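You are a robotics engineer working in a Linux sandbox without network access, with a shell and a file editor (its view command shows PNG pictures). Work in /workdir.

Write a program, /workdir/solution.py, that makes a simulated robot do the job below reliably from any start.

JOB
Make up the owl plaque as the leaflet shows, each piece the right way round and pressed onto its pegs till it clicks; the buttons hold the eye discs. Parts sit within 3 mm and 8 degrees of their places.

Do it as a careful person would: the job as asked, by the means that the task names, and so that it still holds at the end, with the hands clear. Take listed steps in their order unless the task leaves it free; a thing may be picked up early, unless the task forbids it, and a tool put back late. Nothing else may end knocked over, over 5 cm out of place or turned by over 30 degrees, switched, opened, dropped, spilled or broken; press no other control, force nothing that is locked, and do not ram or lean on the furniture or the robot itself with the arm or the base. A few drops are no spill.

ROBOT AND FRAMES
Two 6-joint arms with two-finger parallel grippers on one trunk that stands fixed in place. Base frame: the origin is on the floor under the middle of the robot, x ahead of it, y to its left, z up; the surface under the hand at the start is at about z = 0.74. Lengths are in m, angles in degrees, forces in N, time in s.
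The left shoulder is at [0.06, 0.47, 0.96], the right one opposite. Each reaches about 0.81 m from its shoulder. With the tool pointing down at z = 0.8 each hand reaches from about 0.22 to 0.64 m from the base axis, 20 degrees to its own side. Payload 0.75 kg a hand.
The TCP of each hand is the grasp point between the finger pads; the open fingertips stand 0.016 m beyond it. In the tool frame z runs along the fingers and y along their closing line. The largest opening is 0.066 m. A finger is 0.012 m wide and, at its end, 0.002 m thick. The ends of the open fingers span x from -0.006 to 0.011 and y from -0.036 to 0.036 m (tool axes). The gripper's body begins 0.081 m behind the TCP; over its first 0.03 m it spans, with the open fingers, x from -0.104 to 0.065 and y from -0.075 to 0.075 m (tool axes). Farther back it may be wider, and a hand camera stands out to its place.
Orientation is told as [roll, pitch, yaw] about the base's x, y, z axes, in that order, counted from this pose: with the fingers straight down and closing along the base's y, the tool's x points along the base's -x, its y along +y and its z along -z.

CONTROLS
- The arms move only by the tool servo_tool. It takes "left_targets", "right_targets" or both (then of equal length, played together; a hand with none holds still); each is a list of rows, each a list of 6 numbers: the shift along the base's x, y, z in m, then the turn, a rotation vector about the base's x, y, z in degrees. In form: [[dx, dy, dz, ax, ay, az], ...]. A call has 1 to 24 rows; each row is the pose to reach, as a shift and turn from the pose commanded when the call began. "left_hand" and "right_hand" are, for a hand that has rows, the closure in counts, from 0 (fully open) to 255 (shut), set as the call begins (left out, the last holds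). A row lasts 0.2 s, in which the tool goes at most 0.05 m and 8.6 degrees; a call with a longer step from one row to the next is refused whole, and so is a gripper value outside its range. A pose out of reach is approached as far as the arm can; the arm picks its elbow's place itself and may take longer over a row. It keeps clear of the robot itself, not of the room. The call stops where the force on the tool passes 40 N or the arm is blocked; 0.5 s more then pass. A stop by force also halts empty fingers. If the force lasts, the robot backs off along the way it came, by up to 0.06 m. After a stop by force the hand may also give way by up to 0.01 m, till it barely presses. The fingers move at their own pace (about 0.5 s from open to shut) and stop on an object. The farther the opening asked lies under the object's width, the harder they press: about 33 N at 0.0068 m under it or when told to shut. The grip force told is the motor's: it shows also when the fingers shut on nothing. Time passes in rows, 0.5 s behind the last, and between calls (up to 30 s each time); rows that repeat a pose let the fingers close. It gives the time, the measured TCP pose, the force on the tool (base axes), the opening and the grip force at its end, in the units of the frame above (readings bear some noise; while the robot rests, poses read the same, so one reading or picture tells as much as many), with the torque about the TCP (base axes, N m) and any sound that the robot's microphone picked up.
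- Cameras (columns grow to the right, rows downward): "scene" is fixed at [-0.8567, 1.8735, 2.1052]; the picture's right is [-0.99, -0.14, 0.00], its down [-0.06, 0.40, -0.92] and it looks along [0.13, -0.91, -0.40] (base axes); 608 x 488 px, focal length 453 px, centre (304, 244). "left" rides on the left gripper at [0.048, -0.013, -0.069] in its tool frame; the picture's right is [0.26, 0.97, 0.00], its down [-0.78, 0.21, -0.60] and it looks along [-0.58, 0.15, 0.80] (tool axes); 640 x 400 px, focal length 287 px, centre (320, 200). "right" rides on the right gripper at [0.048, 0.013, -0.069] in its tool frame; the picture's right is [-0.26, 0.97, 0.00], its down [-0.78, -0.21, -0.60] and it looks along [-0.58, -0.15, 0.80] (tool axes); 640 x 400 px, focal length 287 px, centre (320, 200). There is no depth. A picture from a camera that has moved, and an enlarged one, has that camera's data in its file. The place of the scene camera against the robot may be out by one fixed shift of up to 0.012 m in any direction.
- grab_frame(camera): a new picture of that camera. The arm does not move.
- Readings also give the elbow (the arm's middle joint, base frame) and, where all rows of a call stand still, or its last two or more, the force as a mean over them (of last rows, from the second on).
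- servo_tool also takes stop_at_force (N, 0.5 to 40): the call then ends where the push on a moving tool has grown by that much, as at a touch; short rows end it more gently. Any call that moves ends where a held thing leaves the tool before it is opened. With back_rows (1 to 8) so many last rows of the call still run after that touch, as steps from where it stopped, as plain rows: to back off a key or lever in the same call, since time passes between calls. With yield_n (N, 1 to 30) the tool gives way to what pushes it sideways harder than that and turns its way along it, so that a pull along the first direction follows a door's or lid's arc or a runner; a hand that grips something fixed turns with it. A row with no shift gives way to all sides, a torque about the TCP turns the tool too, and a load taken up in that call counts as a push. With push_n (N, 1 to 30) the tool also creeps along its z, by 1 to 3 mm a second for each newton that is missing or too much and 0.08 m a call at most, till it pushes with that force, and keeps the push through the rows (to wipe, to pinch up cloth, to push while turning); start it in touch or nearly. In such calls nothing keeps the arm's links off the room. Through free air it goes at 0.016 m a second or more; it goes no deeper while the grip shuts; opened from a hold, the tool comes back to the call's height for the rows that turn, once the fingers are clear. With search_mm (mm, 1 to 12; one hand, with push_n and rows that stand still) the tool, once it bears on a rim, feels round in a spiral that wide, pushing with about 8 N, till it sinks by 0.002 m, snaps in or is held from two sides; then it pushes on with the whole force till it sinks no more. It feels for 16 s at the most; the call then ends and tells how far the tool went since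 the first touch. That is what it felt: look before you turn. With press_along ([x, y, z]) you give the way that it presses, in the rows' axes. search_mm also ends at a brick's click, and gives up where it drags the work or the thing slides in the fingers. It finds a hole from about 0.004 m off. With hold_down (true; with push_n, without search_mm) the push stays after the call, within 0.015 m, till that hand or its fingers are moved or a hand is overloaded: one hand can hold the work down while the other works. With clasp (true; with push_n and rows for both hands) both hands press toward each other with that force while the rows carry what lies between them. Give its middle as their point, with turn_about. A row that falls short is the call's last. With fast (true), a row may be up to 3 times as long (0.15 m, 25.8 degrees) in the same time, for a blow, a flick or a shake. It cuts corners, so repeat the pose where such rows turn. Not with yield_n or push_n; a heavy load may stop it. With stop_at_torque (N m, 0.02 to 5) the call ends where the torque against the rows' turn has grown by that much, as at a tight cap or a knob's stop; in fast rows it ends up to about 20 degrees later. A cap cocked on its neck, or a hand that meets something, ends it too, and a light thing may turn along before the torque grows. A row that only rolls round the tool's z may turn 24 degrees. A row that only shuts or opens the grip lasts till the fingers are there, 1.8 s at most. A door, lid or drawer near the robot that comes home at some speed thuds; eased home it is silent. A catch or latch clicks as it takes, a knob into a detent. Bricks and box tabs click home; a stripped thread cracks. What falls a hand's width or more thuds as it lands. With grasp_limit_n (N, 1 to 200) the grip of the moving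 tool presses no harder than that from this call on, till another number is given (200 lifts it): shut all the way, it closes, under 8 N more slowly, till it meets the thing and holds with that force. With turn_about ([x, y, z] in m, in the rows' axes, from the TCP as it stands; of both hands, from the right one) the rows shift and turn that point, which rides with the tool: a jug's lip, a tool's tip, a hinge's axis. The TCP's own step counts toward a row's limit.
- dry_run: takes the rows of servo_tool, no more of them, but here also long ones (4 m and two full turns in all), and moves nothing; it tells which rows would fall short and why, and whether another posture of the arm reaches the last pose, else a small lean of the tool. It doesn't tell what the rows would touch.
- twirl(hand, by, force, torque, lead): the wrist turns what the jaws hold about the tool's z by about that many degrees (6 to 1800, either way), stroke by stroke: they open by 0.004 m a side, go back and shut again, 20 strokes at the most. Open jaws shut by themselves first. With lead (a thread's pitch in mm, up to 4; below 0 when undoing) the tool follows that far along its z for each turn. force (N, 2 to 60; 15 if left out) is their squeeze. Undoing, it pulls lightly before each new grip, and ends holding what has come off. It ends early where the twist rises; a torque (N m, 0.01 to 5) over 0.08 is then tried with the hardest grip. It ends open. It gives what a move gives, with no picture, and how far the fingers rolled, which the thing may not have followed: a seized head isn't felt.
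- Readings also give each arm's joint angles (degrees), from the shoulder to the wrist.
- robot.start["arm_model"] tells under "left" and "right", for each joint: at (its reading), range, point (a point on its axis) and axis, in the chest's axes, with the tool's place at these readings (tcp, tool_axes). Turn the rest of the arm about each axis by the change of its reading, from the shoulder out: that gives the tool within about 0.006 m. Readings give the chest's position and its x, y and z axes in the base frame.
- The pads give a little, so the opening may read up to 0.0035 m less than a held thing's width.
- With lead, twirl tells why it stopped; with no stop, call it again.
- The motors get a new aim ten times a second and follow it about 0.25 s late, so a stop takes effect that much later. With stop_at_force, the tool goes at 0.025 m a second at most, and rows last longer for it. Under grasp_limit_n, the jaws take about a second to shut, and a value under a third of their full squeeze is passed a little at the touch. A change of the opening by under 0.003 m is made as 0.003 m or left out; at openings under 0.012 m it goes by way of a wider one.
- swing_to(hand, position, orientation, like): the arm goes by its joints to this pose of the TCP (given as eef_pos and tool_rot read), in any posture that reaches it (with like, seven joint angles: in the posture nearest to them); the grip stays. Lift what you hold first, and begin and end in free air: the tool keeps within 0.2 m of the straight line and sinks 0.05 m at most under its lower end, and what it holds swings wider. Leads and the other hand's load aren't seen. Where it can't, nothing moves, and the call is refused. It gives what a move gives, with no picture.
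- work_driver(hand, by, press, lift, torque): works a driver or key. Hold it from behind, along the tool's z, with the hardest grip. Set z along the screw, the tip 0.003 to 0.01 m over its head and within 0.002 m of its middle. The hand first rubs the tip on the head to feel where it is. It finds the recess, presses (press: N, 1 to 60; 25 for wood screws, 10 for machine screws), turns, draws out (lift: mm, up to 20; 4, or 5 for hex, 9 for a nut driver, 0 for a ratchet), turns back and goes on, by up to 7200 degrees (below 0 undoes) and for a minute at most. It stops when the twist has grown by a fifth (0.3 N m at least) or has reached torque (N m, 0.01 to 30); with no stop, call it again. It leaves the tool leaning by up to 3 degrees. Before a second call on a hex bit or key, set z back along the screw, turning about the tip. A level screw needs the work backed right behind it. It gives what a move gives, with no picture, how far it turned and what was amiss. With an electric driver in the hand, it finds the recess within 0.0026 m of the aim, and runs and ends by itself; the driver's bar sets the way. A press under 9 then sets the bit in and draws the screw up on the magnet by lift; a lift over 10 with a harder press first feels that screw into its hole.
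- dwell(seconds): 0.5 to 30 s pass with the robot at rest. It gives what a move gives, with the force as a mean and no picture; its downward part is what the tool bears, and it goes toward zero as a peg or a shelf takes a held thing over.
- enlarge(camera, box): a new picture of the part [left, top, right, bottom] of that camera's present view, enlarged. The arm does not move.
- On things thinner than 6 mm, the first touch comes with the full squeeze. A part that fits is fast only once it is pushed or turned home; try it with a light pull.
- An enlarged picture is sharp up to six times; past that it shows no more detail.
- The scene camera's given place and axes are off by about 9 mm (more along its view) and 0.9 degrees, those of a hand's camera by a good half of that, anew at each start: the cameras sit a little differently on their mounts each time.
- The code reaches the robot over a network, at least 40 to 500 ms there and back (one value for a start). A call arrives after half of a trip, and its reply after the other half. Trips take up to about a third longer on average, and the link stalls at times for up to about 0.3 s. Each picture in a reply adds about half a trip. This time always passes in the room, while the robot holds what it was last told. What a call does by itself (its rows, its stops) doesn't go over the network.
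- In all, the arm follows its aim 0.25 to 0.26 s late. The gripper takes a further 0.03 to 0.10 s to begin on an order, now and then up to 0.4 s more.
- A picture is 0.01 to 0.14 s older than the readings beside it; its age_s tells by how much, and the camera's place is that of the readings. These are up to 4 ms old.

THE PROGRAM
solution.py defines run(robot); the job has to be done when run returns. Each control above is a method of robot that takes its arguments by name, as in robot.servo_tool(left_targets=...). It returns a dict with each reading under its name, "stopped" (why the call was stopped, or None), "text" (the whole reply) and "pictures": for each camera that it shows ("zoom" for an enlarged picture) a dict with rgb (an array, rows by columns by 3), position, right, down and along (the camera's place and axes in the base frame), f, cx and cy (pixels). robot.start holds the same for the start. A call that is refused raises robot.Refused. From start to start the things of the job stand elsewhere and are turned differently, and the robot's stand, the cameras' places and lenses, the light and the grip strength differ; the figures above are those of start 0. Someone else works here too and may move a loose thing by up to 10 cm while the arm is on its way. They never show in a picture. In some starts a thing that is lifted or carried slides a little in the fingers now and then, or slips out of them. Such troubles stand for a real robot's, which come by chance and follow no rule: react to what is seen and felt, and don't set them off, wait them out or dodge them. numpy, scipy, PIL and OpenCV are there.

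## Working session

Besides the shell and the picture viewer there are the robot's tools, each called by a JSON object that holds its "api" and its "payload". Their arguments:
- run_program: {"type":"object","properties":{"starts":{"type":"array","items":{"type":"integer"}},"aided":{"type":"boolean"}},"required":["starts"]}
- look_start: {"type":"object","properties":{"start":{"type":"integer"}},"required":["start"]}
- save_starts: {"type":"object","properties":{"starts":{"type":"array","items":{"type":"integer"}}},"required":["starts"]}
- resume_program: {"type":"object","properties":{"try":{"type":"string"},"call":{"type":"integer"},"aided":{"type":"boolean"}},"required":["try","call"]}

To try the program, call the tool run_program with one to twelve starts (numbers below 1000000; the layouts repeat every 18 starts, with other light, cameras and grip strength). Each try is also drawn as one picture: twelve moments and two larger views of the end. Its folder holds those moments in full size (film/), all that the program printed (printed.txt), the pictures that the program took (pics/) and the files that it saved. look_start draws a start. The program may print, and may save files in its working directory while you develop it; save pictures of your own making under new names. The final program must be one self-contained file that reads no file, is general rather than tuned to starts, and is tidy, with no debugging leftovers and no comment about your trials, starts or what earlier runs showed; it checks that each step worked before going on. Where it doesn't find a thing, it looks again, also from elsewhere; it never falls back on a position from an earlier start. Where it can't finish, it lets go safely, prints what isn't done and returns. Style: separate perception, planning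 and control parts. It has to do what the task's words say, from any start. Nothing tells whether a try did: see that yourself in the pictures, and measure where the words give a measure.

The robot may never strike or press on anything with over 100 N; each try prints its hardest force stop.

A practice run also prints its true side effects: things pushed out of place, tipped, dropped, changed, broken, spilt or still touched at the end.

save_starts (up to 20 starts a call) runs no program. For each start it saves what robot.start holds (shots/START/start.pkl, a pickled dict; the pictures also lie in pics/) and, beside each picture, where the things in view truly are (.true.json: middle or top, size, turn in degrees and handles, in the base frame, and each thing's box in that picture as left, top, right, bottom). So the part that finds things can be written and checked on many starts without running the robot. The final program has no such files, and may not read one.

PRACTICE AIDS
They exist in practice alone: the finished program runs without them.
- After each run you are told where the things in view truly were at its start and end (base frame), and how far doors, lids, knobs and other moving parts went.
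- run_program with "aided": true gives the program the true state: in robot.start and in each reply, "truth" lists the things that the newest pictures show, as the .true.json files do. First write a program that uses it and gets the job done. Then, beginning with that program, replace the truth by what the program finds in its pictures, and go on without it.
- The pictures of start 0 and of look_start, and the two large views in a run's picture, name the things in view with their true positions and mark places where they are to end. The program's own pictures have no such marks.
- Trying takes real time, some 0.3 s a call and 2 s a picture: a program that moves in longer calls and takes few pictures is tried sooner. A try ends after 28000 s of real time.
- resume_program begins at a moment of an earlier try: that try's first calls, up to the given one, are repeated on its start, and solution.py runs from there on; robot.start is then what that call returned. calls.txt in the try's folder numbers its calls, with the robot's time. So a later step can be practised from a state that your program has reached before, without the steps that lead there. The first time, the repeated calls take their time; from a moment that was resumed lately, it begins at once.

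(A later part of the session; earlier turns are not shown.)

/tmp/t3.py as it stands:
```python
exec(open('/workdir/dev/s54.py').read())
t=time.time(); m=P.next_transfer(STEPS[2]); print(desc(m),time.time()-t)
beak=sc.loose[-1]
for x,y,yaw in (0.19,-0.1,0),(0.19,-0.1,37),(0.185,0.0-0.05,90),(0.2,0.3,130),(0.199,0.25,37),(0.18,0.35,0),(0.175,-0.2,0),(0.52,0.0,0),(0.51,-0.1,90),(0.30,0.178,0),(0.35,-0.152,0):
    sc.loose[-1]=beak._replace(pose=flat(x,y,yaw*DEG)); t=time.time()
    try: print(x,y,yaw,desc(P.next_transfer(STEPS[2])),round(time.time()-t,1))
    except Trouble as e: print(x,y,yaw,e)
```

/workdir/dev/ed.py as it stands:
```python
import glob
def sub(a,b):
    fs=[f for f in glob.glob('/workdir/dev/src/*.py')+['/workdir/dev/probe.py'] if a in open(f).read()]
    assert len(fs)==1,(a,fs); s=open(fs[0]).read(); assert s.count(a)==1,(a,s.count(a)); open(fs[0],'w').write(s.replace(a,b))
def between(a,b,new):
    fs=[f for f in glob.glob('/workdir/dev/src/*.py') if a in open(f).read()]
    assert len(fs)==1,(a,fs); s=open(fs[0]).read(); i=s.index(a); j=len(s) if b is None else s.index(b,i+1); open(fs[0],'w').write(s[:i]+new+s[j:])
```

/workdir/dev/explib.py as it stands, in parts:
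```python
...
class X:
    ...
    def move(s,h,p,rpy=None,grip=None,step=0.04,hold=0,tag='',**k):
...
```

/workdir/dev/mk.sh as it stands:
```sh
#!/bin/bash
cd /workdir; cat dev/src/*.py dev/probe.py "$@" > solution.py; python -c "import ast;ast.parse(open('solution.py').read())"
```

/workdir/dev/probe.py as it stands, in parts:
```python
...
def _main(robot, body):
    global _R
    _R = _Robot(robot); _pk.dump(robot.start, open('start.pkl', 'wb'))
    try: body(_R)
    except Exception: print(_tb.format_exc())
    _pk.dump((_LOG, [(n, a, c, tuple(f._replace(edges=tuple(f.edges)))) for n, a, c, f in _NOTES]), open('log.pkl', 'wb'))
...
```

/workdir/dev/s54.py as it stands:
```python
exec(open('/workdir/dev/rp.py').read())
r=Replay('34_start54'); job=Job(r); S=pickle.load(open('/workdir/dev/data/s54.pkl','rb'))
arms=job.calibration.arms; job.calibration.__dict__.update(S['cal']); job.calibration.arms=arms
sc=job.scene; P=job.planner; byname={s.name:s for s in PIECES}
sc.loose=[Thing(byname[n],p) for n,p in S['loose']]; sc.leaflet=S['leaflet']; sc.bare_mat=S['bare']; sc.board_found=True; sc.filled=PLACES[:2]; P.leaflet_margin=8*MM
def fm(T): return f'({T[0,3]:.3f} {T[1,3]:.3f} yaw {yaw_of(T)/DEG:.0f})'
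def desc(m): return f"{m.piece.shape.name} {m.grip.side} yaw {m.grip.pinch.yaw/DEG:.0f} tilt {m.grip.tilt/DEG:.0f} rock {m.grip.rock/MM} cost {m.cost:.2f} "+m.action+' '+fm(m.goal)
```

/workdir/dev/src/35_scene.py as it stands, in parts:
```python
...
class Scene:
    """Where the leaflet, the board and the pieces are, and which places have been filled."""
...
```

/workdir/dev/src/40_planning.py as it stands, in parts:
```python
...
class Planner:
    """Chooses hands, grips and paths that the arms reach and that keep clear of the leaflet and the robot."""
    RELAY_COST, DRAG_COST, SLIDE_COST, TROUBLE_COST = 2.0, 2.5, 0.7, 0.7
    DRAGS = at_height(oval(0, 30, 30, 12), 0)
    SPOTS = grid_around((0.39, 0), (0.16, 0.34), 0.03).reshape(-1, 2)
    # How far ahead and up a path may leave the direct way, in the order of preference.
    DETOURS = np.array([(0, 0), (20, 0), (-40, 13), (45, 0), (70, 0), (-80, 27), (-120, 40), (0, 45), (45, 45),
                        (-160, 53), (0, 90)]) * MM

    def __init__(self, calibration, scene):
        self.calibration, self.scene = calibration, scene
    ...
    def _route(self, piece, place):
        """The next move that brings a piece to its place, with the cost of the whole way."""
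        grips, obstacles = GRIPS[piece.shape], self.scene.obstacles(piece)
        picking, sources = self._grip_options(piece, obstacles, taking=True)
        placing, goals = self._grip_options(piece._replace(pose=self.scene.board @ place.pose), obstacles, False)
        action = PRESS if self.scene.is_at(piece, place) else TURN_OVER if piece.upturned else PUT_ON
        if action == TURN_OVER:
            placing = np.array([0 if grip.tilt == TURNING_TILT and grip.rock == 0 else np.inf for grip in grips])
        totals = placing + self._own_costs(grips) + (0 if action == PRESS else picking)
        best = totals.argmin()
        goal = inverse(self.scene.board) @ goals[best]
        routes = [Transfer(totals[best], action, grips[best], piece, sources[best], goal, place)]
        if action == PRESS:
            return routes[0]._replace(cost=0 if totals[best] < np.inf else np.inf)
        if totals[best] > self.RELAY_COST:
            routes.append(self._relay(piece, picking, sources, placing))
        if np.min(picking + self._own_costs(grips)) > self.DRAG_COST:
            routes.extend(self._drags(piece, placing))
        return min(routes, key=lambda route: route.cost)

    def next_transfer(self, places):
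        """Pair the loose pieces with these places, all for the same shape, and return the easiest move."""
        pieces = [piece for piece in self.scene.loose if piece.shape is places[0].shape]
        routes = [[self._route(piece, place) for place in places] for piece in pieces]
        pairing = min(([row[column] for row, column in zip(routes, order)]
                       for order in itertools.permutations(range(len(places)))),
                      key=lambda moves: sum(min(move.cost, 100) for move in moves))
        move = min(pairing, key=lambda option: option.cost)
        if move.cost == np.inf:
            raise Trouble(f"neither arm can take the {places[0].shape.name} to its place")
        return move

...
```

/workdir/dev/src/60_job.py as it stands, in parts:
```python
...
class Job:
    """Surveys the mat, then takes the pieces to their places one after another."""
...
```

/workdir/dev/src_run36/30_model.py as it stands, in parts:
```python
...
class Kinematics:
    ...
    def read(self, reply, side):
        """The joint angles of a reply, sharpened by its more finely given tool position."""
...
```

```bash
cd /workdir && cat > /tmp/e.py <<'E'
exec(open('/workdir/dev/ed.py').read())
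sub('''            return routes[0]._replace(cost=0 if totals[best] < np.inf else np.inf)''','''            return routes[0]._replace(cost=totals[best] - self.HOPELESS_COST)''')
sub('''sum(min(move.cost, 100) for move in moves)''','''sum(min(move.cost, self.HOPELESS_COST) for move in moves)''')
sub('''RELAY_COST, DRAG_COST, SLIDE_COST, TROUBLE_COST = 2.0, 2.5, 0.7, 0.7''','''RELAY_COST, DRAG_COST, SLIDE_COST, TROUBLE_COST, HOPELESS_COST = 2.0, 2.5, 0.7, 0.7, 100''')
E
python /tmp/e.py; python /tmp/t3.py | head -3; cat > dev/x13.py <<'E'
_doubted = []; _seated = Scene.see_seated
def _doubt(s, v, place):
    if place in _doubted: return _seated(s, v, place)
    _doubted.append(place); return False
Scene.see_seated = _doubt
def run(robot): _main(robot, lambda r: Job(r).run())
E
dev/mk.sh dev/x13.py
```

```text
beak left yaw 154 tilt -24 rock 0.0 cost 4.31 drag (0.225 0.187 yaw 37) 3.078904151916504
0.19 -0.1 0 beak right yaw -26 tilt 32 rock 0.0 cost 6.52 drag (0.216 -0.085 yaw 0) 3.3
0.19 -0.1 37 beak right yaw -26 tilt 24 rock 0.0 cost 6.72 drag (0.216 -0.085 yaw 37) 3.2
```

{"api": "run_program", "payload": {"starts": [60,57], "aided": true}}

```text
start 60: the program ran to its end; ended at 937 s after 611 calls; force stops 0; side effects: none; picture: runs/037_start60/film.png
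truly, at the start (base frame, m): owl back board middle [0.495, -0.121, 0.753], turned -82.0 degrees; eye disc middle [0.603, 0.197, 0.745], turned -33.0 degrees; eye disc middle [0.515, -0.314, 0.745], turned -113.0 degrees; owl perch middle [0.379, -0.294, 0.745], turned 131.0 degrees; owl belly middle [0.477, 0.185, 0.745], turned 9.0 degrees; owl beak middle [0.415, 0.055, 0.745], turned -64.0 degrees; owl wing middle [0.349, 0.175, 0.745], turned 10.0 degrees; owl wing middle [0.407, -0.404, 0.745], turned -134.0 degrees; eye button middle [0.584, -0.317, 0.745], turned -118.0 degrees; eye button middle [0.607, -0.419, 0.745], turned 151.0 degrees; owl leaflet middle [0.732, -0.13, 0.873], turned -90.0 degrees
truly, at the end (base frame, m): owl back board middle [0.505, -0.116, 0.753], turned -82.0 degrees; eye disc middle [0.563, -0.139, 0.754], turned 73.0 degrees; eye disc middle [0.554, -0.078, 0.754], turned 134.0 degrees; owl perch middle [0.407, -0.129, 0.755], turned -82.0 degrees; owl belly middle [0.466, -0.121, 0.755], turned -82.0 degrees; owl beak middle [0.522, -0.113, 0.755], turned -83.0 degrees; owl wing middle [0.468, -0.069, 0.755], turned -82.0 degrees; owl wing middle [0.481, -0.17, 0.755], turned -83.0 degrees; eye button middle [0.555, -0.078, 0.765], turned -28.0 degrees; eye button middle [0.563, -0.139, 0.765], turned 121.0 degrees; pink mailer right inner wall middle [0.316, 0.476, 0.741], turned to 0.0 degrees (shut 90.0, open 0.0); pink mailer right outer wall middle [0.316, 0.545, 0.741], turned to -0.0 degrees (shut 90.0, open 0.0); ribbon reel middle [0.438, 0.435, 0.749], turned -110.0 degrees; pink mailer right back ear middle [0.405, 0.554, 0.741], turned to 0.0 degrees (shut 90.0, open 0.0); pink mailer middle [0.316, 0.67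, 0.741], turned -90.0 degrees; pink mailer front wall middle [0.225, 0.67, 0.741], turned to 0.0 degrees (shut 90.0, open 0.0)
truly, parts that move: pink mailer right inner wall turns from 90 (shut) to 0 (open) degrees: 0 at the start, 0 to 0 on the way, 0 at the end; pink mailer right outer wall turns from 90 (shut) to 0 (open) degrees: -0 at the start, -0 to -0 on the way, -0 at the end; pink mailer right back ear turns from 90 (shut) to 0 (open) degrees: 0 at the start, 0 to 0 on the way, 0 at the end; pink mailer right lid wing turns from 90 (shut) to 0 (open) degrees: 0 at the start, 0 to 0 on the way, 0 at the end; pink mailer right wall top turns from 90 (shut) to 0 (open) degrees: 0 at the start, 0 to 0 on the way, 0 at the end; pink mailer right front ear turns from 90 (shut) to 0 (open) degrees: -0 at the start, -0 to -0 on the way, -0 at the end; pink mailer front wall turns from 90 (shut) to 0 (open) degrees: 0 at the start, 0 to 0 on the way, 0 at the end; pink mailer back wall turns from 90 (shut) to 0 (open) degrees: -0 at the start, -0 to -0 on the way, -0 at the end
Trying again: the perch is not seen at its place.
Trying again: the belly is not seen at its place.
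Trying again: the beak is not seen at its place.
Trying again: the wing is not seen at its place.
Trying again: the wing is not seen at its place.
Trying again: the eye disc is not seen at its place.
Trying again: the eye disc is not seen at its place.
Trying again: the eye button is not seen at its place.
The owl plaque is made up.

start 57: the program ran to its end; ended at 906 s after 583 calls; force stops 0; side effects: none; picture: runs/037_start57/film.png
truly, at the start (base frame, m): owl back board middle [0.38, 0.012, 0.753], turned -90.0 degrees; eye disc middle [0.347, 0.258, 0.745], turned -118.0 degrees; eye disc middle [0.292, -0.271, 0.745], turned 53.0 degrees; owl perch middle [0.375, -0.178, 0.745], turned 29.0 degrees; owl belly middle [0.377, 0.163, 0.745], turned -141.0 degrees; owl beak middle [0.505, 0.134, 0.745], turned -177.0 degrees; owl wing middle [0.456, 0.287, 0.745], turned 118.0 degrees; owl wing middle [0.504, -0.301, 0.745], turned 28.0 degrees; eye button middle [0.538, -0.136, 0.745], turned -1.0 degrees; eye button middle [0.531, -0.032, 0.745], turned -179.0 degrees; owl leaflet middle [0.682, 0.02, 0.873], turned -90.0 degrees
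truly, at the end (base frame, m): owl back board middle [0.384, 0.014, 0.753], turned -91.0 degrees; eye disc middle [0.439, 0.044, 0.754], turned 79.0 degrees; eye disc middle [0.438, -0.018, 0.754], turned -81.0 degrees; owl perch middle [0.285, 0.015, 0.755], turned 89.0 degrees; owl belly middle [0.345, 0.014, 0.755], turned -91.0 degrees; owl beak middle [0.402, 0.013, 0.755], turned -91.0 degrees; owl wing middle [0.354, 0.065, 0.755], turned -91.0 degrees; owl wing middle [0.353, -0.037, 0.755], turned -91.0 degrees; eye button middle [0.438, -0.018, 0.765], turned 74.0 degrees; eye button middle [0.439, 0.044, 0.765], turned -157.0 degrees; ribbon reel middle [0.388, 0.585, 0.749], turned -110.0 degrees; pink mailer right inner wall middle [0.266, 0.626, 0.741], turned to 0.0 degrees (shut 90.0, open 0.0); pink mailer right outer wall middle [0.266, 0.695, 0.741], turned to -0.0 degrees (shut 90.0, open 0.0); pink mailer right back ear middle [0.355, 0.704, 0.741], turned to 0.0 degrees (shut 90.0, open 0.0); pink mailer right front ear middle [0.176, 0.704, 0.741], turned to -0.0 degrees (shut 90.0, open 0.0); pink mailer right lid wing middle [0.446, 0.715, 0.741], turned to 0.0 degrees (shut 90.0, open 0.0)
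truly, parts that move: pink mailer right inner wall turns from 90 (shut) to 0 (open) degrees: 0 at the start, 0 to 0 on the way, 0 at the end; pink mailer right outer wall turns from 90 (shut) to 0 (open) degrees: -0 at the start, -0 to -0 on the way, -0 at the end; pink mailer right back ear turns from 90 (shut) to 0 (open) degrees: 0 at the start, 0 to 0 on the way, 0 at the end; pink mailer right front ear turns from 90 (shut) to 0 (open) degrees: -0 at the start, -0 to -0 on the way, -0 at the end; pink mailer right lid wing turns from 90 (shut) to 0 (open) degrees: 0 at the start, 0 to 0 on the way, 0 at the end; pink mailer back wall turns from 90 (shut) to 0 (open) degrees: -0 at the start, -0 to -0 on the way, -0 at the end
Trying again: the perch is not seen at its place.
Trying again: the belly is not seen at its place.
Trying again: the beak is not seen at its place.
Trying again: the wing is not seen at its place.
Trying again: the wing is not seen at its place.
Trying again: the eye disc is not seen at its place.
Trying again: the eye disc is not seen at its place.
Trying again: the eye button is not seen at its place.
Trying again: the eye button is not seen at its place.
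The owl plaque is made up.
```

```bash
cd /workdir && grep -h "MOVE" runs/037_*/log.txt | grep -c PRESS; grep -h "MOVE" runs/037_*/log.txt | grep -v PRESS | wc -l; cat dev/pecks.py | head -5; python dev/pecks.py 36 | cut -c1-220 | tail -30; for r in 036_start54 036_start66; do f=runs/$r/log.txt; n=$(grep -n "does not go onto" $f | head -1| cut -d: -f1); echo "## $r"; head -$((n+25)) $f | tail -75 | grep "MOVE\|sink\|held\|Trying\|THREAD" | cut -c1-130; done
```

```text
17
23
import glob,re,sys,collections
C=collections.defaultdict(list)
for r in sys.argv[1:]:
  for f in sorted(glob.glob(f'/workdir/runs/0{r}_*/log.txt')):
    k=0; name=None
perch [(0, 7), (1, 1), (4, 1)]
belly [(0, 5), (1, 2), (4, 1)]
beak [(0, 8), (1, 1)]
wing [(0, 12), (1, 1), (3, 2), (5, 1), (99, 1)]
eye disc [(0, 12), (1, 3), (2, 1)]
eye button [(0, 11), (1, 3), (4, 2), (99, 8)]
[(0, 55), (1, 11), (2, 1), (3, 2), (4, 4), (5, 1), (99, 9)]
## 036_start54
[244] held True [ 1.19  0.08  0.22 -0.08 -1.08 -0.73] 
[251] sink to 2.1 off [-1.04  0.61 -2.12  0.21 -0.01 -0.02] F [-0.4 -0.5  5.4]
[251] THREADED wing bias [ 1.14 -0.5   0.12 -0.21 -0.02  0.02]
[261] sink to 2.5 off [-1.13 -0.54 -2.49  0.08 -0.06 -0.15] F [-0.6  1.9  8.2]
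[266] === MOVE wing right tilt 0 rock 0.0 cost 0.08  clock 447.8
[281] held True [-0.08  0.26  0.44 -0.11  0.75 -0.45] 
[283] held True [-0.09  0.26  0.4  -0.1   0.84 -0.46] 
[290] sink to 8.0 off [-1.   -1.29 -8.   -0.34  0.2   0.15] F [-3.2 -8.7 14.4]
[293] held True [-0.19  0.24  0.63 -0.14  1.58 -0.42] 
[301] sink to 8.0 off [-0.88 -1.28 -7.95 -0.36  0.2   0.03] F [-3.7 -8.1 14.4]
[304] held True [-0.31  0.24  0.76 -0.14  2.24 -0.48] 
[306] held True [-0.31  0.23  0.79 -0.17  2.12 -0.43] 
[313] sink to 7.9 off [-1.12 -1.75 -7.95 -0.51  0.22  0.  ] F [-1.6 -3.6 14.3]
[316] held True [-0.38  0.24  0.93 -0.16  2.59 -0.41] 
[323] sink to 7.7 off [-0.94 -1.22 -7.74 -0.19  0.22  0.16] F [-3.3 -5.5 14.2]
[326] held True [-0.43  0.26  1.06 -0.11  2.83 -0.42] 
[328] held True [-0.48  0.23  1.04 -0.23  3.03 -0.43] 
[336] sink to 8.1 off [-0.33 -0.96 -8.09 -0.24  0.12 -0.01] F [-2.6 -5.3 13.6]
[339] held True [-0.51  0.25  1.11 -0.22  3.17 -0.39] 
[347] sink to 8.2 off [-0.26 -0.59 -8.18 -0.09  0.19 -0.08] F [-2.7 -6.2 15. ]
[350] held True [-0.5   0.27  1.16 -0.17  3.1  -0.44] 
[352] held True [-0.53  0.24  1.17 -0.19  3.37 -0.38] 
[359] sink to 7.9 off [ 0.49 -1.4  -7.88 -0.25  0.05  0.14] F [-2.3 -4.7 14.8]
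Trying again: the wing does not go onto its pegs.
[364] held True [-0.6   0.27  0.93 -0.24  3.16 -0.34] 
[368] sink to 0.0 off [ 0.34 -0.08 -0.03 -0.09  0.06 -0.22] F [-0.6 -1.3  4.7]
[370] === MOVE wing right tilt 0 rock 0.0 cost 0.15  clock 569.0
[383] held True [-1.44 -0.01  0.31  0.08 -0.24 -0.65] 
[385] held True [-1.42 -0.03  0.36 -0.06 -0.29 -0.58] 
[392] sink to 2.5 off [-0.45  0.15 -2.49  0.   -0.02 -0.01] F [-1.5 -2.9  7.2]
[392] THREADED wing bias [ 0.46 -0.08  0.49 -0.01  0.02  0.01]
[401] sink to 2.5 off [-0.41 -0.44 -2.55 -0.13  0.12 -0.3 ] F [-1.2 -2.   6.6]
## 036_start66
[402] held True [ 0.96 -0.45  0.01  0.04  0.39 -0.  ] 
[409] sink to 3.1 off [-1.52 -0.41 -3.14 -0.1   0.15 -0.1 ] F [-1.2 -0.8  8.1]
[409] THREADED eye button bias [ 1.62  0.16  1.13  0.07 -0.17  0.1 ]
[418] sink to 3.7 off [-0.82  0.1  -3.73  0.08  0.04  0.2 ] F [-2.6 -3.8  7.9]
[421] === MOVE eye button right tilt 16 rock 0.0 cost 1.24  clock 677.1
[428] === MOVE eye button right tilt 16 rock 0.0 cost 1.26  clock 690.0
[440] held True [ 0.86 -0.53  0.11  0.17 -0.2   0.  ] 
[442] held True [ 1.2  -0.24  3.61  0.01 -4.95 -0.  ] slid
[449] sink to 10.6 off [ -1.13  -0.36 -10.63   0.01   0.33  -0.1 ] F [-5.3 -6.7 12.1]
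[452] held True [ 1.21 -0.28  3.72 -0.14 -5.15 -0.01] 
[458] sink to 11.0 off [ -1.92  -1.51 -11.04  -0.3    0.48   0.08] F [-2.4 -4.6  7.9]
[461] held True [ 1.19 -0.27  3.69 -0.06 -5.06 -0.  ] 
[463] held True [ 1.23 -0.26  3.71 -0.07 -5.14 -0.  ] 
[469] sink to 11.2 off [ -2.46  -1.88 -11.16  -0.51   0.66  -0.  ] F [1.2 2.4 9.4]
[472] held True [ 1.23 -0.26  3.72 -0.09 -5.15 -0.  ] 
[479] sink to 11.1 off [ -1.88  -1.86 -11.08  -0.6    0.46  -0.15] F [-4.4 -6.3 10.2]
[482] held True [ 1.18 -0.3   3.68 -0.07 -5.08 -0.  ] 
[484] held True [ 1.22 -0.26  3.73 -0.09 -5.2  -0.  ] 
[491] sink to 11.0 off [ -1.98  -2.38 -10.95  -0.48   0.59  -0.36] F [-1.3  0.3 10.2]
[494] held True [ 1.21 -0.31  3.71 -0.07 -5.15 -0.  ] 
[501] sink to 10.8 off [ -0.94  -0.05 -10.79   0.12   0.22  -0.2 ] F [-5.  -8.  11.7]
[504] held True [ 1.19 -0.27  3.7  -0.06 -5.11 -0.  ] 
[506] held True [ 1.18 -0.23  3.7   0.03 -5.09  0.  ] 
[511] sink to 11.0 off [ -1.63   0.11 -11.02  -0.05   0.15  -0.02] F [-5.1 -8.1 10.7]
Trying again: the eye button does not go onto its pegs.
[516] held True [-0.25 -0.36  2.06  0.02  3.21 -0.  ] slid
[520] sink to 2.0 off [-1.47 -1.8  -1.97 -0.32  0.27 -0.11] F [0.4 0.2 3.2]
[522] === MOVE eye button right tilt -8 rock 0.0 cost 0.67  clock 794.8
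[534] held True [ 0.63 -0.5   0.05 -0.23 -0.08  0.  ] 
[536] held True [ 0.62 -0.49  0.05 -0.21 -0.03  0.  ] 
[544] sink to 3.0 off [ 0.19  0.2  -3.03  0.14  0.03 -0.06] F [-8.  -8.7  6.7]
[544] THREADED eye button bias [-0.22 -0.21  1.03 -0.14 -0.    0.06]
[555] sink to 2.9 off [-1.66 -0.83 -2.92 -0.29  0.27  0.01] F [-1.9 -3.2  4.6]
```

```bash
cd /workdir; ls; ls dev dev/src; wc -l dev/src/*.py; cat dev/mk.sh; cat dev/x5.py; ls runs | tail -20
```

```text
dev
pics
runs
shots
solution.py
start0
dev:
ba1.py
brief.sh
cal1.py
common.py
ctl0.py
data
dv.py
e1.py
e2.py
e3.py
e4.py
e5.py
ed.py
explib.py
fing.py
harvest.py
harvest2.py
harvest3.py
harvest4.py
harvest5.py
held.py
kin.py
layouts.py
leaf.py
mk.sh
outl.py
outl2.py
pecks.py
pics.py
probe.py
resid.py
rp.py
s54.py
seat.py
show.py
src
src_ctx3
src_ctx5
src_ctx7
src_run21
src_run22
src_run29
src_run30
src_run34
src_run36
tr.py
x1.py
x10.py
x11.py
x12.py
x13.py
x2.py
x3.py
x4.py
x5.py
x6.py
x7.py
x8.py
x9.py

dev/src:
00_head.py
10_parts.py
20_perception.py
25_finding.py
30_model.py
35_scene.py
40_planning.py
50_control.py
60_job.py
  126 dev/src/00_head.py
  225 dev/src/10_parts.py
  201 dev/src/20_perception.py
  126 dev/src/25_finding.py
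  184 dev/src/30_model.py
  186 dev/src/35_scene.py
  374 dev/src/40_planning.py
  112 dev/src/50_control.py
  438 dev/src/60_job.py
 1972 total
#!/bin/bash
cd /workdir; cat dev/src/*.py dev/probe.py "$@" > solution.py; python -c "import ast;ast.parse(open('solution.py').read())"
def run(robot): _main(robot, lambda r: Job(r).run())
033_start2
034_start3
034_start54
034_start55
034_start56
034_start57
034_start58
034_start59
034_start7
035_start54
036_start54
036_start60
036_start61
036_start62
036_start63
036_start64
036_start65
036_start66
037_start57
037_start60
```

```bash
cd /workdir; cp -r dev/src dev/src_run37; cat dev/src/00_head.py dev/src/10_parts.py
```

```text
"""Make up the owl plaque: press its nine pieces onto the back board in the leaflet's order.

The arms' readings are some degrees out, so the program calibrates both arms on the board while it
works, and steers every grasp and every push by what the hand's own camera sees.
Lengths are in metres and angles in radians unless a name says otherwise; poses are 4 x 4 matrices.
"""
import copy
import itertools
from collections import namedtuple

import cv2
import numpy as np
from scipy import ndimage
from scipy.spatial import KDTree
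from scipy.spatial.transform import Rotation

MM = 0.001
DEG = np.pi / 180
TABLE_Z = 0.74


# ======================================================================================
# Geometry
# ======================================================================================

def frame(position=(0, 0, 0), turn=(0, 0, 0)):
    """The pose with this position and this rotation vector."""
    pose = np.eye(4)
    pose[:3, :3] = cv2.Rodrigues(np.array(turn, float))[0]
    pose[:3, 3] = position
    return pose


def flat(x, y, yaw, z=TABLE_Z):
    return frame((x, y, z), (0, 0, yaw))


def inverse(pose):
    back = np.eye(4)
    back[:3, :3] = pose[:3, :3].T
    back[:3, 3] = -pose[:3, 3] @ pose[:3, :3]
    return back


def apply(pose, points):
    return np.asarray(points) @ pose[:3, :3].T + pose[:3, 3]


def apply_each(poses, points):
    """Every point in every pose: the poses' leading axes, then the points'."""
    return points @ np.swapaxes(poses[..., :3, :3], -1, -2) + poses[..., None, :3, 3]


def nudge(pose, step):
    """The pose after a shift and a turn (six numbers) in its own axes."""
    return pose @ frame(step[:3], step[3:])


def step_between(start, end):
    """The six numbers with which nudge() takes one pose to the other."""
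    change = inverse(start) @ end
    return np.r_[change[:3, 3], Rotation.from_matrix(change[:3, :3]).as_rotvec()]


def gap_to(poses, goals):
    """Shifts and rotation vectors from poses to goals, in the base's axes."""
    turns = goals[..., :3, :3] @ np.swapaxes(poses[..., :3, :3], -1, -2)
    axes = (turns[..., [2, 0, 1], [1, 2, 0]] - turns[..., [1, 2, 0], [2, 0, 1]]) / 2
    sines, cosines = np.linalg.norm(axes, axis=-1), (np.trace(turns, axis1=-2, axis2=-1) - 1) / 2
    angles = np.arctan2(sines, cosines) / np.maximum(sines, 1e-12)
    return np.concatenate([(goals - poses)[..., :3, 3], axes * angles[..., None]], axis=-1)


def raised(pose, height):
    return frame((0, 0, height)) @ pose


def turned(pose, turn):
    return pose @ frame(turn=(0, 0, turn))


def yaw_of(pose):
    return np.arctan2(pose[..., 1, 0], pose[..., 0, 0])


def tilt_of(pose):
    return np.arccos(np.clip(pose[2, 2], -1, 1))


def distance(first, second):
    """How far apart two poses are, seen from above."""
    return np.linalg.norm(first[:2, 3] - second[:2, 3])


def wrap(angle):
    return (angle + np.pi) % (2 * np.pi) - np.pi


def at_height(points, z):
    return np.c_[points, np.broadcast_to(z, len(points))]


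def oval(x, half_length, half_width, count=32):
    angles = np.linspace(0, 2 * np.pi, count, endpoint=False)
    return np.c_[x + half_length * np.cos(angles), half_width * np.sin(angles)] * MM


def mirrored(half):
    """A closed outline, anticlockwise, from its upper half in millimetres."""
    half = np.array(half, float)
    return np.vstack([half, half[-2:0:-1] * [1, -1]]) * MM


def resample(outline, spacing):
    """Evenly spaced points on a closed outline, and the directions in which it runs there."""
    closed = np.vstack([outline, outline[:1]])
    run = np.r_[0, np.cumsum(np.linalg.norm(np.diff(closed, axis=0), axis=1))]
    stops = np.linspace(0, run[-1], int(run[-1] / spacing), endpoint=False)

    def point(where):
        return np.stack([np.interp(where % run[-1], run, closed[:, i]) for i in (0, 1)], axis=1)

    along = point(stops + 0.8 * MM) - point(stops - 0.8 * MM)
    return point(stops), along / np.linalg.norm(along, axis=1, keepdims=True)


# ======================================================================================
# The parts, the plaque and the gripper
# ======================================================================================

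# Colours are (brightness, warmth, greenness): logarithms, counted from the mat's colour.
Colour = namedtuple("Colour", "mean spread")
MAT = Colour((0.0, 0.0, 0.0), (0.60, 0.14, 0.030))
BROWN = Colour((-0.2, 0.62, -0.085), (0.60, 0.16, 0.045))
BARE_WOOD = Colour((0.1, 0.48, -0.05), (0.60, 0.18, 0.050))
GREEN = Colour((-0.25, 0.04, 0.36), (0.60, 0.16, 0.080))
YELLOW = Colour((0.1, 0.83, 0.15), (0.60, 0.20, 0.080))
CREAM = Colour((0.3, 0.2, -0.085), (0.35, 0.11, 0.030))
ORANGE = Colour((-0.4, 1.25, -0.056), (0.90, 0.20, 0.070))
PURPLE = Colour((-0.1, -0.17, -0.46), (0.60, 0.16, 0.110))
WHITE = Colour((0.45, -0.01, -0.125), (0.28, 0.11, 0.030))
BLACK = Colour((-0.95, 0.02, -0.125), (0.40, 0.14, 0.040))
DEEP_BLACK = Colour((-1.5, 0.02, -0.125), (0.50, 0.14, 0.040))
GLOSS = Colour((-0.3, 0.0, -0.125), (1.50, 0.30, 0.080))
PAPER = Colour((0.4, 0.03, -0.125), (0.35, 0.14, 0.035))
FINGER = Colour((-1.5, 0.1, -0.11), (0.50, 0.25, 0.060))

# Points on edges, each with the edge's direction, the way out of the part, the part's colour and the
# kind of edge: a change of colour, a drop in brightness, a printed patch's border, a thin dark line or any
# step in brightness.
Contour = namedtuple("Contour", "points along outward mean spread kind")
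TINT, SHADE, PRINT, GROOVE, CREASE = range(5)


def contour(points, along, outward, colour, kind=TINT):
    count = len(points)
    return Contour(points, along, outward, np.tile(colour.mean, (count, 1)),
                   np.tile(colour.spread, (count, 1)), np.full(count, kind))


def level_contour(outline, height_mm, colour, kind=TINT, spacing=1.5 * MM):
    points, along = resample(outline, spacing)
    return contour(at_height(points, height_mm * MM), at_height(along, 0),
                   at_height(along[:, ::-1] * [1, -1], 0), colour, kind)


def joined(contours):
    return Contour(*(np.concatenate(column) for column in zip(*contours)))


def chosen(table, keep):
    return table._make(column[keep] for column in table)


def carried(outline, pose):
    return outline._replace(points=apply(pose, outline.points), along=outline.along @ pose[:3, :3].T,
                            outward=outline.outward @ pose[:3, :3].T)


class Shape:
    """A flat part: an outline drawn up from z = 0 to its height, with x towards the owl's head.

    `sockets_mm` tells where along x it has holes for pegs that show only from below.
    """
    CHAMFER_MM, FOOT_MM, RIM_COLOUR = 0.7, 1.1, None

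    def __init__(self, name, outline, height_mm, colour, sockets_mm=(), marks=()):
        self.name, self.outline, self.height, self.colour = name, outline, height_mm * MM, colour
        self.sockets_mm, self.seat_middle = sockets_mm, np.mean(sockets_mm or 0) * MM
        self.radius = np.linalg.norm(outline, axis=1).max()
        self.round = np.linalg.norm(outline, axis=1).min() > 0.95 * self.radius
        self.corners = np.vstack([at_height(outline, 0), at_height(outline, self.height)])
        self.rim = level_contour(outline, height_mm - self.CHAMFER_MM, self.RIM_COLOUR or colour)
        self.marks = list(marks)
        self._nearest = KDTree(self.rim.points[:, :2])

    def _facing(self, eye):
        """Which of the rim's points lie on the side of an eye, and the foot below them."""
        near = np.sum((eye - self.rim.points) * self.rim.outward, axis=1) > 0
        return near, chosen(self.rim._replace(points=at_height(self.rim.points[:, :2], self.FOOT_MM * MM)), near)

    def seen_from(self, eye, lifted=False):
        """The edges that show to an eye at this point; a lying part's foot is lost in its shadow."""
        near, foot = self._facing(eye)
        bevel = near[:, None] * ([0, 0, 1] - self.rim.outward) * self.CHAMFER_MM * MM / 2
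        rim = self.rim._replace(points=self.rim.points + bevel, kind=np.where(near, CREASE if lifted else SHADE, TINT))
        if not lifted:
            return joined([rim] + self.marks)
        side_shows = np.sum((eye - rim.points) * rim.outward, axis=1) > 0.12 * np.linalg.norm(eye)
        return joined([chosen(rim, side_shows | ~near), foot] + self.marks)

    @staticmethod
    def is_socket(spot, around):
        """Whether a spot of this brightness, in a face of that brightness, is an open socket."""
        return spot < around - 0.2

    def room(self, points):
        """How far points lie beside the part (negative inside it), or twice as far as above it."""
        index = self._nearest.query(points[..., :2])[1]
        offsets = (points - self.rim.points[index]) * [1, 1, 0]
        beside = np.copysign(np.linalg.norm(offsets, axis=-1), np.sum(offsets * self.rim.outward[index], axis=-1))
        return np.maximum(beside, 2 * (points[..., 2] - self.height))


class Button(Shape):
    """Black and glossy: from afar only its silhouette shows, from near the ring on its top is surer."""
    CHAMFER_MM, FOOT_MM, RIM_COLOUR = 1.2, 0, DEEP_BLACK
    RING = level_contour(oval(0, 10, 10, 48), 10, GLOSS, GROOVE)

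    def seen_from(self, eye, lifted=False):
        near, foot = self._facing(eye)
        ring_shows = np.linalg.norm(eye) < 0.18 and np.linalg.norm(eye[:2]) < eye[2]
        return joined([chosen(self.rim, ~near), self.RING if ring_shows else foot])

    @staticmethod
    def is_socket(spot, around):
        """The socket hardly shows, but on the top a bright cross is in its stead."""
        return spot < min(around + 0.3, -0.3)


# A piece, or any other flat thing, at a pose. Upside down, a piece has the same outline and keeps its pose.
Thing = namedtuple("Thing", "shape pose upturned", defaults=[False])

BOARD_MM, SHOULDER_MM = 9, 19
PEG, POST = Shape("peg", oval(0, 3, 3), 16, BARE_WOOD), Shape("post", oval(0, 4.5, 4.5), 26, BARE_WOOD)
SHORT_PEGS = [(-90, 36), (-90, -36), (-51, 0), (-9, 0), (29, 0), (-28, 51), (2, 51), (-28, -51), (2, -51)]
EYE_POSTS = [(63, 31), (63, -31)]
PEGS = [Thing(shape, flat(x * MM, y * MM, 0, 0)) for shape, spots in ((PEG, SHORT_PEGS), (POST, EYE_POSTS))
        for x, y in spots]
MIDDLE_PEG = flat(-9 * MM, 0, 0, BOARD_MM * MM)
PEG_TOPS = [level_contour(oval(0, 2.05, 2.05) + peg.pose[:2, 3], peg.shape.height / MM, BARE_WOOD, SHADE, 0.9 * MM)
            for peg in PEGS]
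BOARD = Shape("board", mirrored([
    (102.5, 0), (101.8, 11.1), (99.8, 21.9), (99.6, 25.7), (101.2, 29.1), (119.2, 59.3), (119.7, 61.3),
    (118.9, 63.4), (116.8, 64.3), (69.7, 66.3), (66.8, 66.6), (60.9, 67.8), (55.9, 68.2), (49.8, 67.6),
    (45.8, 66.6), (41.2, 64.7), (35.2, 61.2), (33.4, 60.8), (30.8, 61.4), (20.5, 67.5), (12.2, 71),
    (4.4, 73.4), (-3.4, 75.1), (-12.4, 75.9), (-16.4, 76), (-27.5, 75.2), (-33.4, 74), (-40.2, 72.2),
    (-47.7, 69.2), (-52.3, 67.2), (-61.8, 61.6), (-65, 59.1), (-71.1, 53.9), (-73.6, 52.5), (-75.3, 52.3),
    (-93.3, 52.2), (-96.4, 52), (-99.5, 51.2), (-101.8, 49.1), (-102.7, 47.1), (-103, 45),
    (-103.1, 0)]), BOARD_MM, BROWN, marks=PEG_TOPS)
PERCH = Shape("perch", mirrored([
    (64.9, 0), (64.9, 3), (64.4, 5.1), (63.2, 6.7), (61.8, 7.5), (60, 7.9), (-60, 7.9), (-61.8, 7.5),
    (-63.2, 6.7), (-64.4, 5.1), (-64.9, 3), (-64.9, 0)]), 11, GREEN, (-36, 36),
    marks=[level_contour(oval(x, 2.15, 7.3), 11, YELLOW, PRINT) for x in (-17, -11.8, -6.6, 6.6, 11.8, 17)])
BELLY = Shape("belly", mirrored([
    (39.9, 0), (39.7, 2.9), (38.8, 6.1), (37.6, 9), (36.3, 11), (33, 14.5), (30.8, 16.2), (27.9, 17.7),
    (24.7, 18.9), (20.3, 19.8), (-3.6, 23.3), (-8.7, 23.8), (-15.7, 23.8), (-20, 23), (-25.4, 20.9),
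    (-28.9, 19), (-31.6, 16.9), (-34.5, 14.1), (-36.8, 11.1), (-38.6, 7.2), (-39.5, 4), (-39.9, 0)]),
    11, CREAM, (-21, 21))
BEAK = Shape("beak", mirrored([
    (12.9, 0), (12.7, 0.9), (8.3, 9.2), (7.4, 10.1), (6.6, 10.4), (5.7, 10.4), (-11.4, 2.1),
    (-12.5, 1.2), (-12.9, 0)]), 11, ORANGE, (3,))
WING = Shape("wing", mirrored([
    (41.9, 0), (41.6, 2.9), (40.9, 5.3), (39.7, 7.6), (37.8, 10), (35.6, 11.7), (33.1, 13), (30.6, 13.7),
    (27.7, 14), (18.5, 14), (-3.7, 13.2), (-9.1, 12.7), (-11.9, 12.2), (-17, 10.9), (-24.7, 8.4),
    (-40, 2.9), (-40.7, 2.4), (-41.6, 1.3), (-41.9, 0)]), 11, PURPLE, (-6, 24))
DISC = Shape("eye disc", oval(0, 22.9, 22.9, 48), 10, WHITE,
             marks=[level_contour(oval(0, 5.1, 5.1)[::-1], 10, WHITE, SHADE)])
BUTTON = Button("eye button", oval(0, 13, 13, 48), 10, BLACK, (0,))
PIECES = (PERCH, BELLY, WING, DISC, BUTTON, BEAK)


class Place:
    """Where a piece belongs on the board, how far up its pegs stand, and whether it clicks onto them."""

    def __init__(self, shape, x_mm, y_mm, z_mm=BOARD_MM, yaw=0, peg_mm=7, clicks=True):
        self.shape, self.pose = shape, flat(x_mm * MM, y_mm * MM, yaw, z_mm * MM)
        self.peg_height, self.clicks = peg_mm * MM, clicks


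STEPS = [[Place(PERCH, -90, 0, yaw=90 * DEG)],
         [Place(BELLY, -30, 0)],
         [Place(BEAK, 26, 0)],
         [Place(WING, -22, y) for y in (51, -51)],
         [Place(DISC, x, y, peg_mm=17, clicks=False) for x, y in EYE_POSTS],
         [Place(BUTTON, x, y, SHOULDER_MM) for x, y in EYE_POSTS]]
PLACES = [place for step in STEPS for place in step]

# Ways to pinch a piece: the middle between the pads, the turn of the tool against the piece, the width.
Pinch = namedtuple("Pinch", "x y yaw width")


def pinches(x_mm, y_mm, yaw_deg, width_mm):
    return [Pinch(x_mm * MM, y_mm * MM, (yaw_deg + half) * DEG, width_mm * MM) for half in (0, 180)]


PINCHES = {PERCH: pinches(0, 0, 0, 16), BELLY: pinches(-8, 0, 0, 47.5), WING: pinches(9, 0, 0, 27.2),
           BEAK: pinches(2.8, -1.6, 25.9, 19.2) + pinches(2.8, 1.6, -25.9, 19.2),
           DISC: pinches(0, 0, 0, 45.6)[:1], BUTTON: pinches(0, 0, 0, 26)[:1], PEG: pinches(0, 0, 0, 6)[:1]}

LEAFLET_SIZE = np.array([0.193, 0.42, 0.265])

# The robot refuses to take a hand behind and below this edge of its platform, or into an arm's pedestal.
PLATFORM_FRONT, PLATFORM_TOP = 0.178, 0.843
PEDESTAL_RADIUS, PEDESTAL_TOP = 0.11, 0.95

FULL_OPENING = 66 * MM
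TOOL_DOWN = np.diag([-1.0, 1, -1, 1])
FINGERTIP, PADS = np.array([(3.3, 0, 16.6), (3.3, 0, 13.6)]) * MM
FINGERTIP_WIDTH = 10 * MM

# The finger on the tool's +y side, with its pad at y = 0: its blade and knuckle, and three of its edges.
FINGER_HULLS = [np.array(hull) * MM for hull in (
    [(8.3, 0, 16.6), (8.3, 1.6, 16.6), (-1.7, 0, 16.6), (-1.7, 1.6, 16.6), (19, 25, -35), (22, 5, -42),
     (-23, 5, -45), (-23, 26, -45)],
    [(19, 5, -37), (19, 27, -37), (29, 5, -46), (29, 27, -46), (30, 5, -58), (30, 27, -58),
     (-23, 5, -45), (-23, 27, -45)])]
FINGER_EDGES = [((7, 0, 16.6), (-0.3, 0, 16.6), (0, 0, 1), 8),
                ((8.71, 2.49, 14.6), (13.94, 13.93, -11.4), (1, 1, 0), 16),
                ((-2.34, 0.18, 14.6), (-13.69, 3.22, -18.4), (-1, -1, 0), 16)]
# The gripper's body: the front of the camera on its +x side, then three cuts with the fingers' rail and the tail.
GRIPPER_BODY = np.vstack([np.array([(63, 20, -56), (63, 0, -56), (63, -20, -56)]) * MM] + [
    at_height(np.vstack([outline, (outline + np.roll(outline, 1, axis=0)) / 2]), z)
    for tail, z in ((-25, -0.078), (-112, -0.1), (-112, -0.2))
    for outline in [mirrored([(63, 0), (63, 20), (16, 74), (-16, 74), (tail, 16), (tail, 0)])]])


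def finger_hulls(opening):
    return [(hull + [0, opening / 2, 0]) * [1, side, 1] for hull in FINGER_HULLS for side in (1, -1)]


def finger_contour(opening):
    parts = []
    for (first, last, outward, count), side in itertools.product(FINGER_EDGES, (1, -1)):
        mirror = np.array([1, side, 1])
        points = (np.linspace(first, last, count) * MM + [0, opening / 2, 0]) * mirror
        along = (points[-1] - points[0]) / np.linalg.norm(points[-1] - points[0])
        parts.append(contour(points, np.tile(along, (count, 1)), np.tile(outward * mirror, (count, 1)), FINGER))
    return joined(parts)
```

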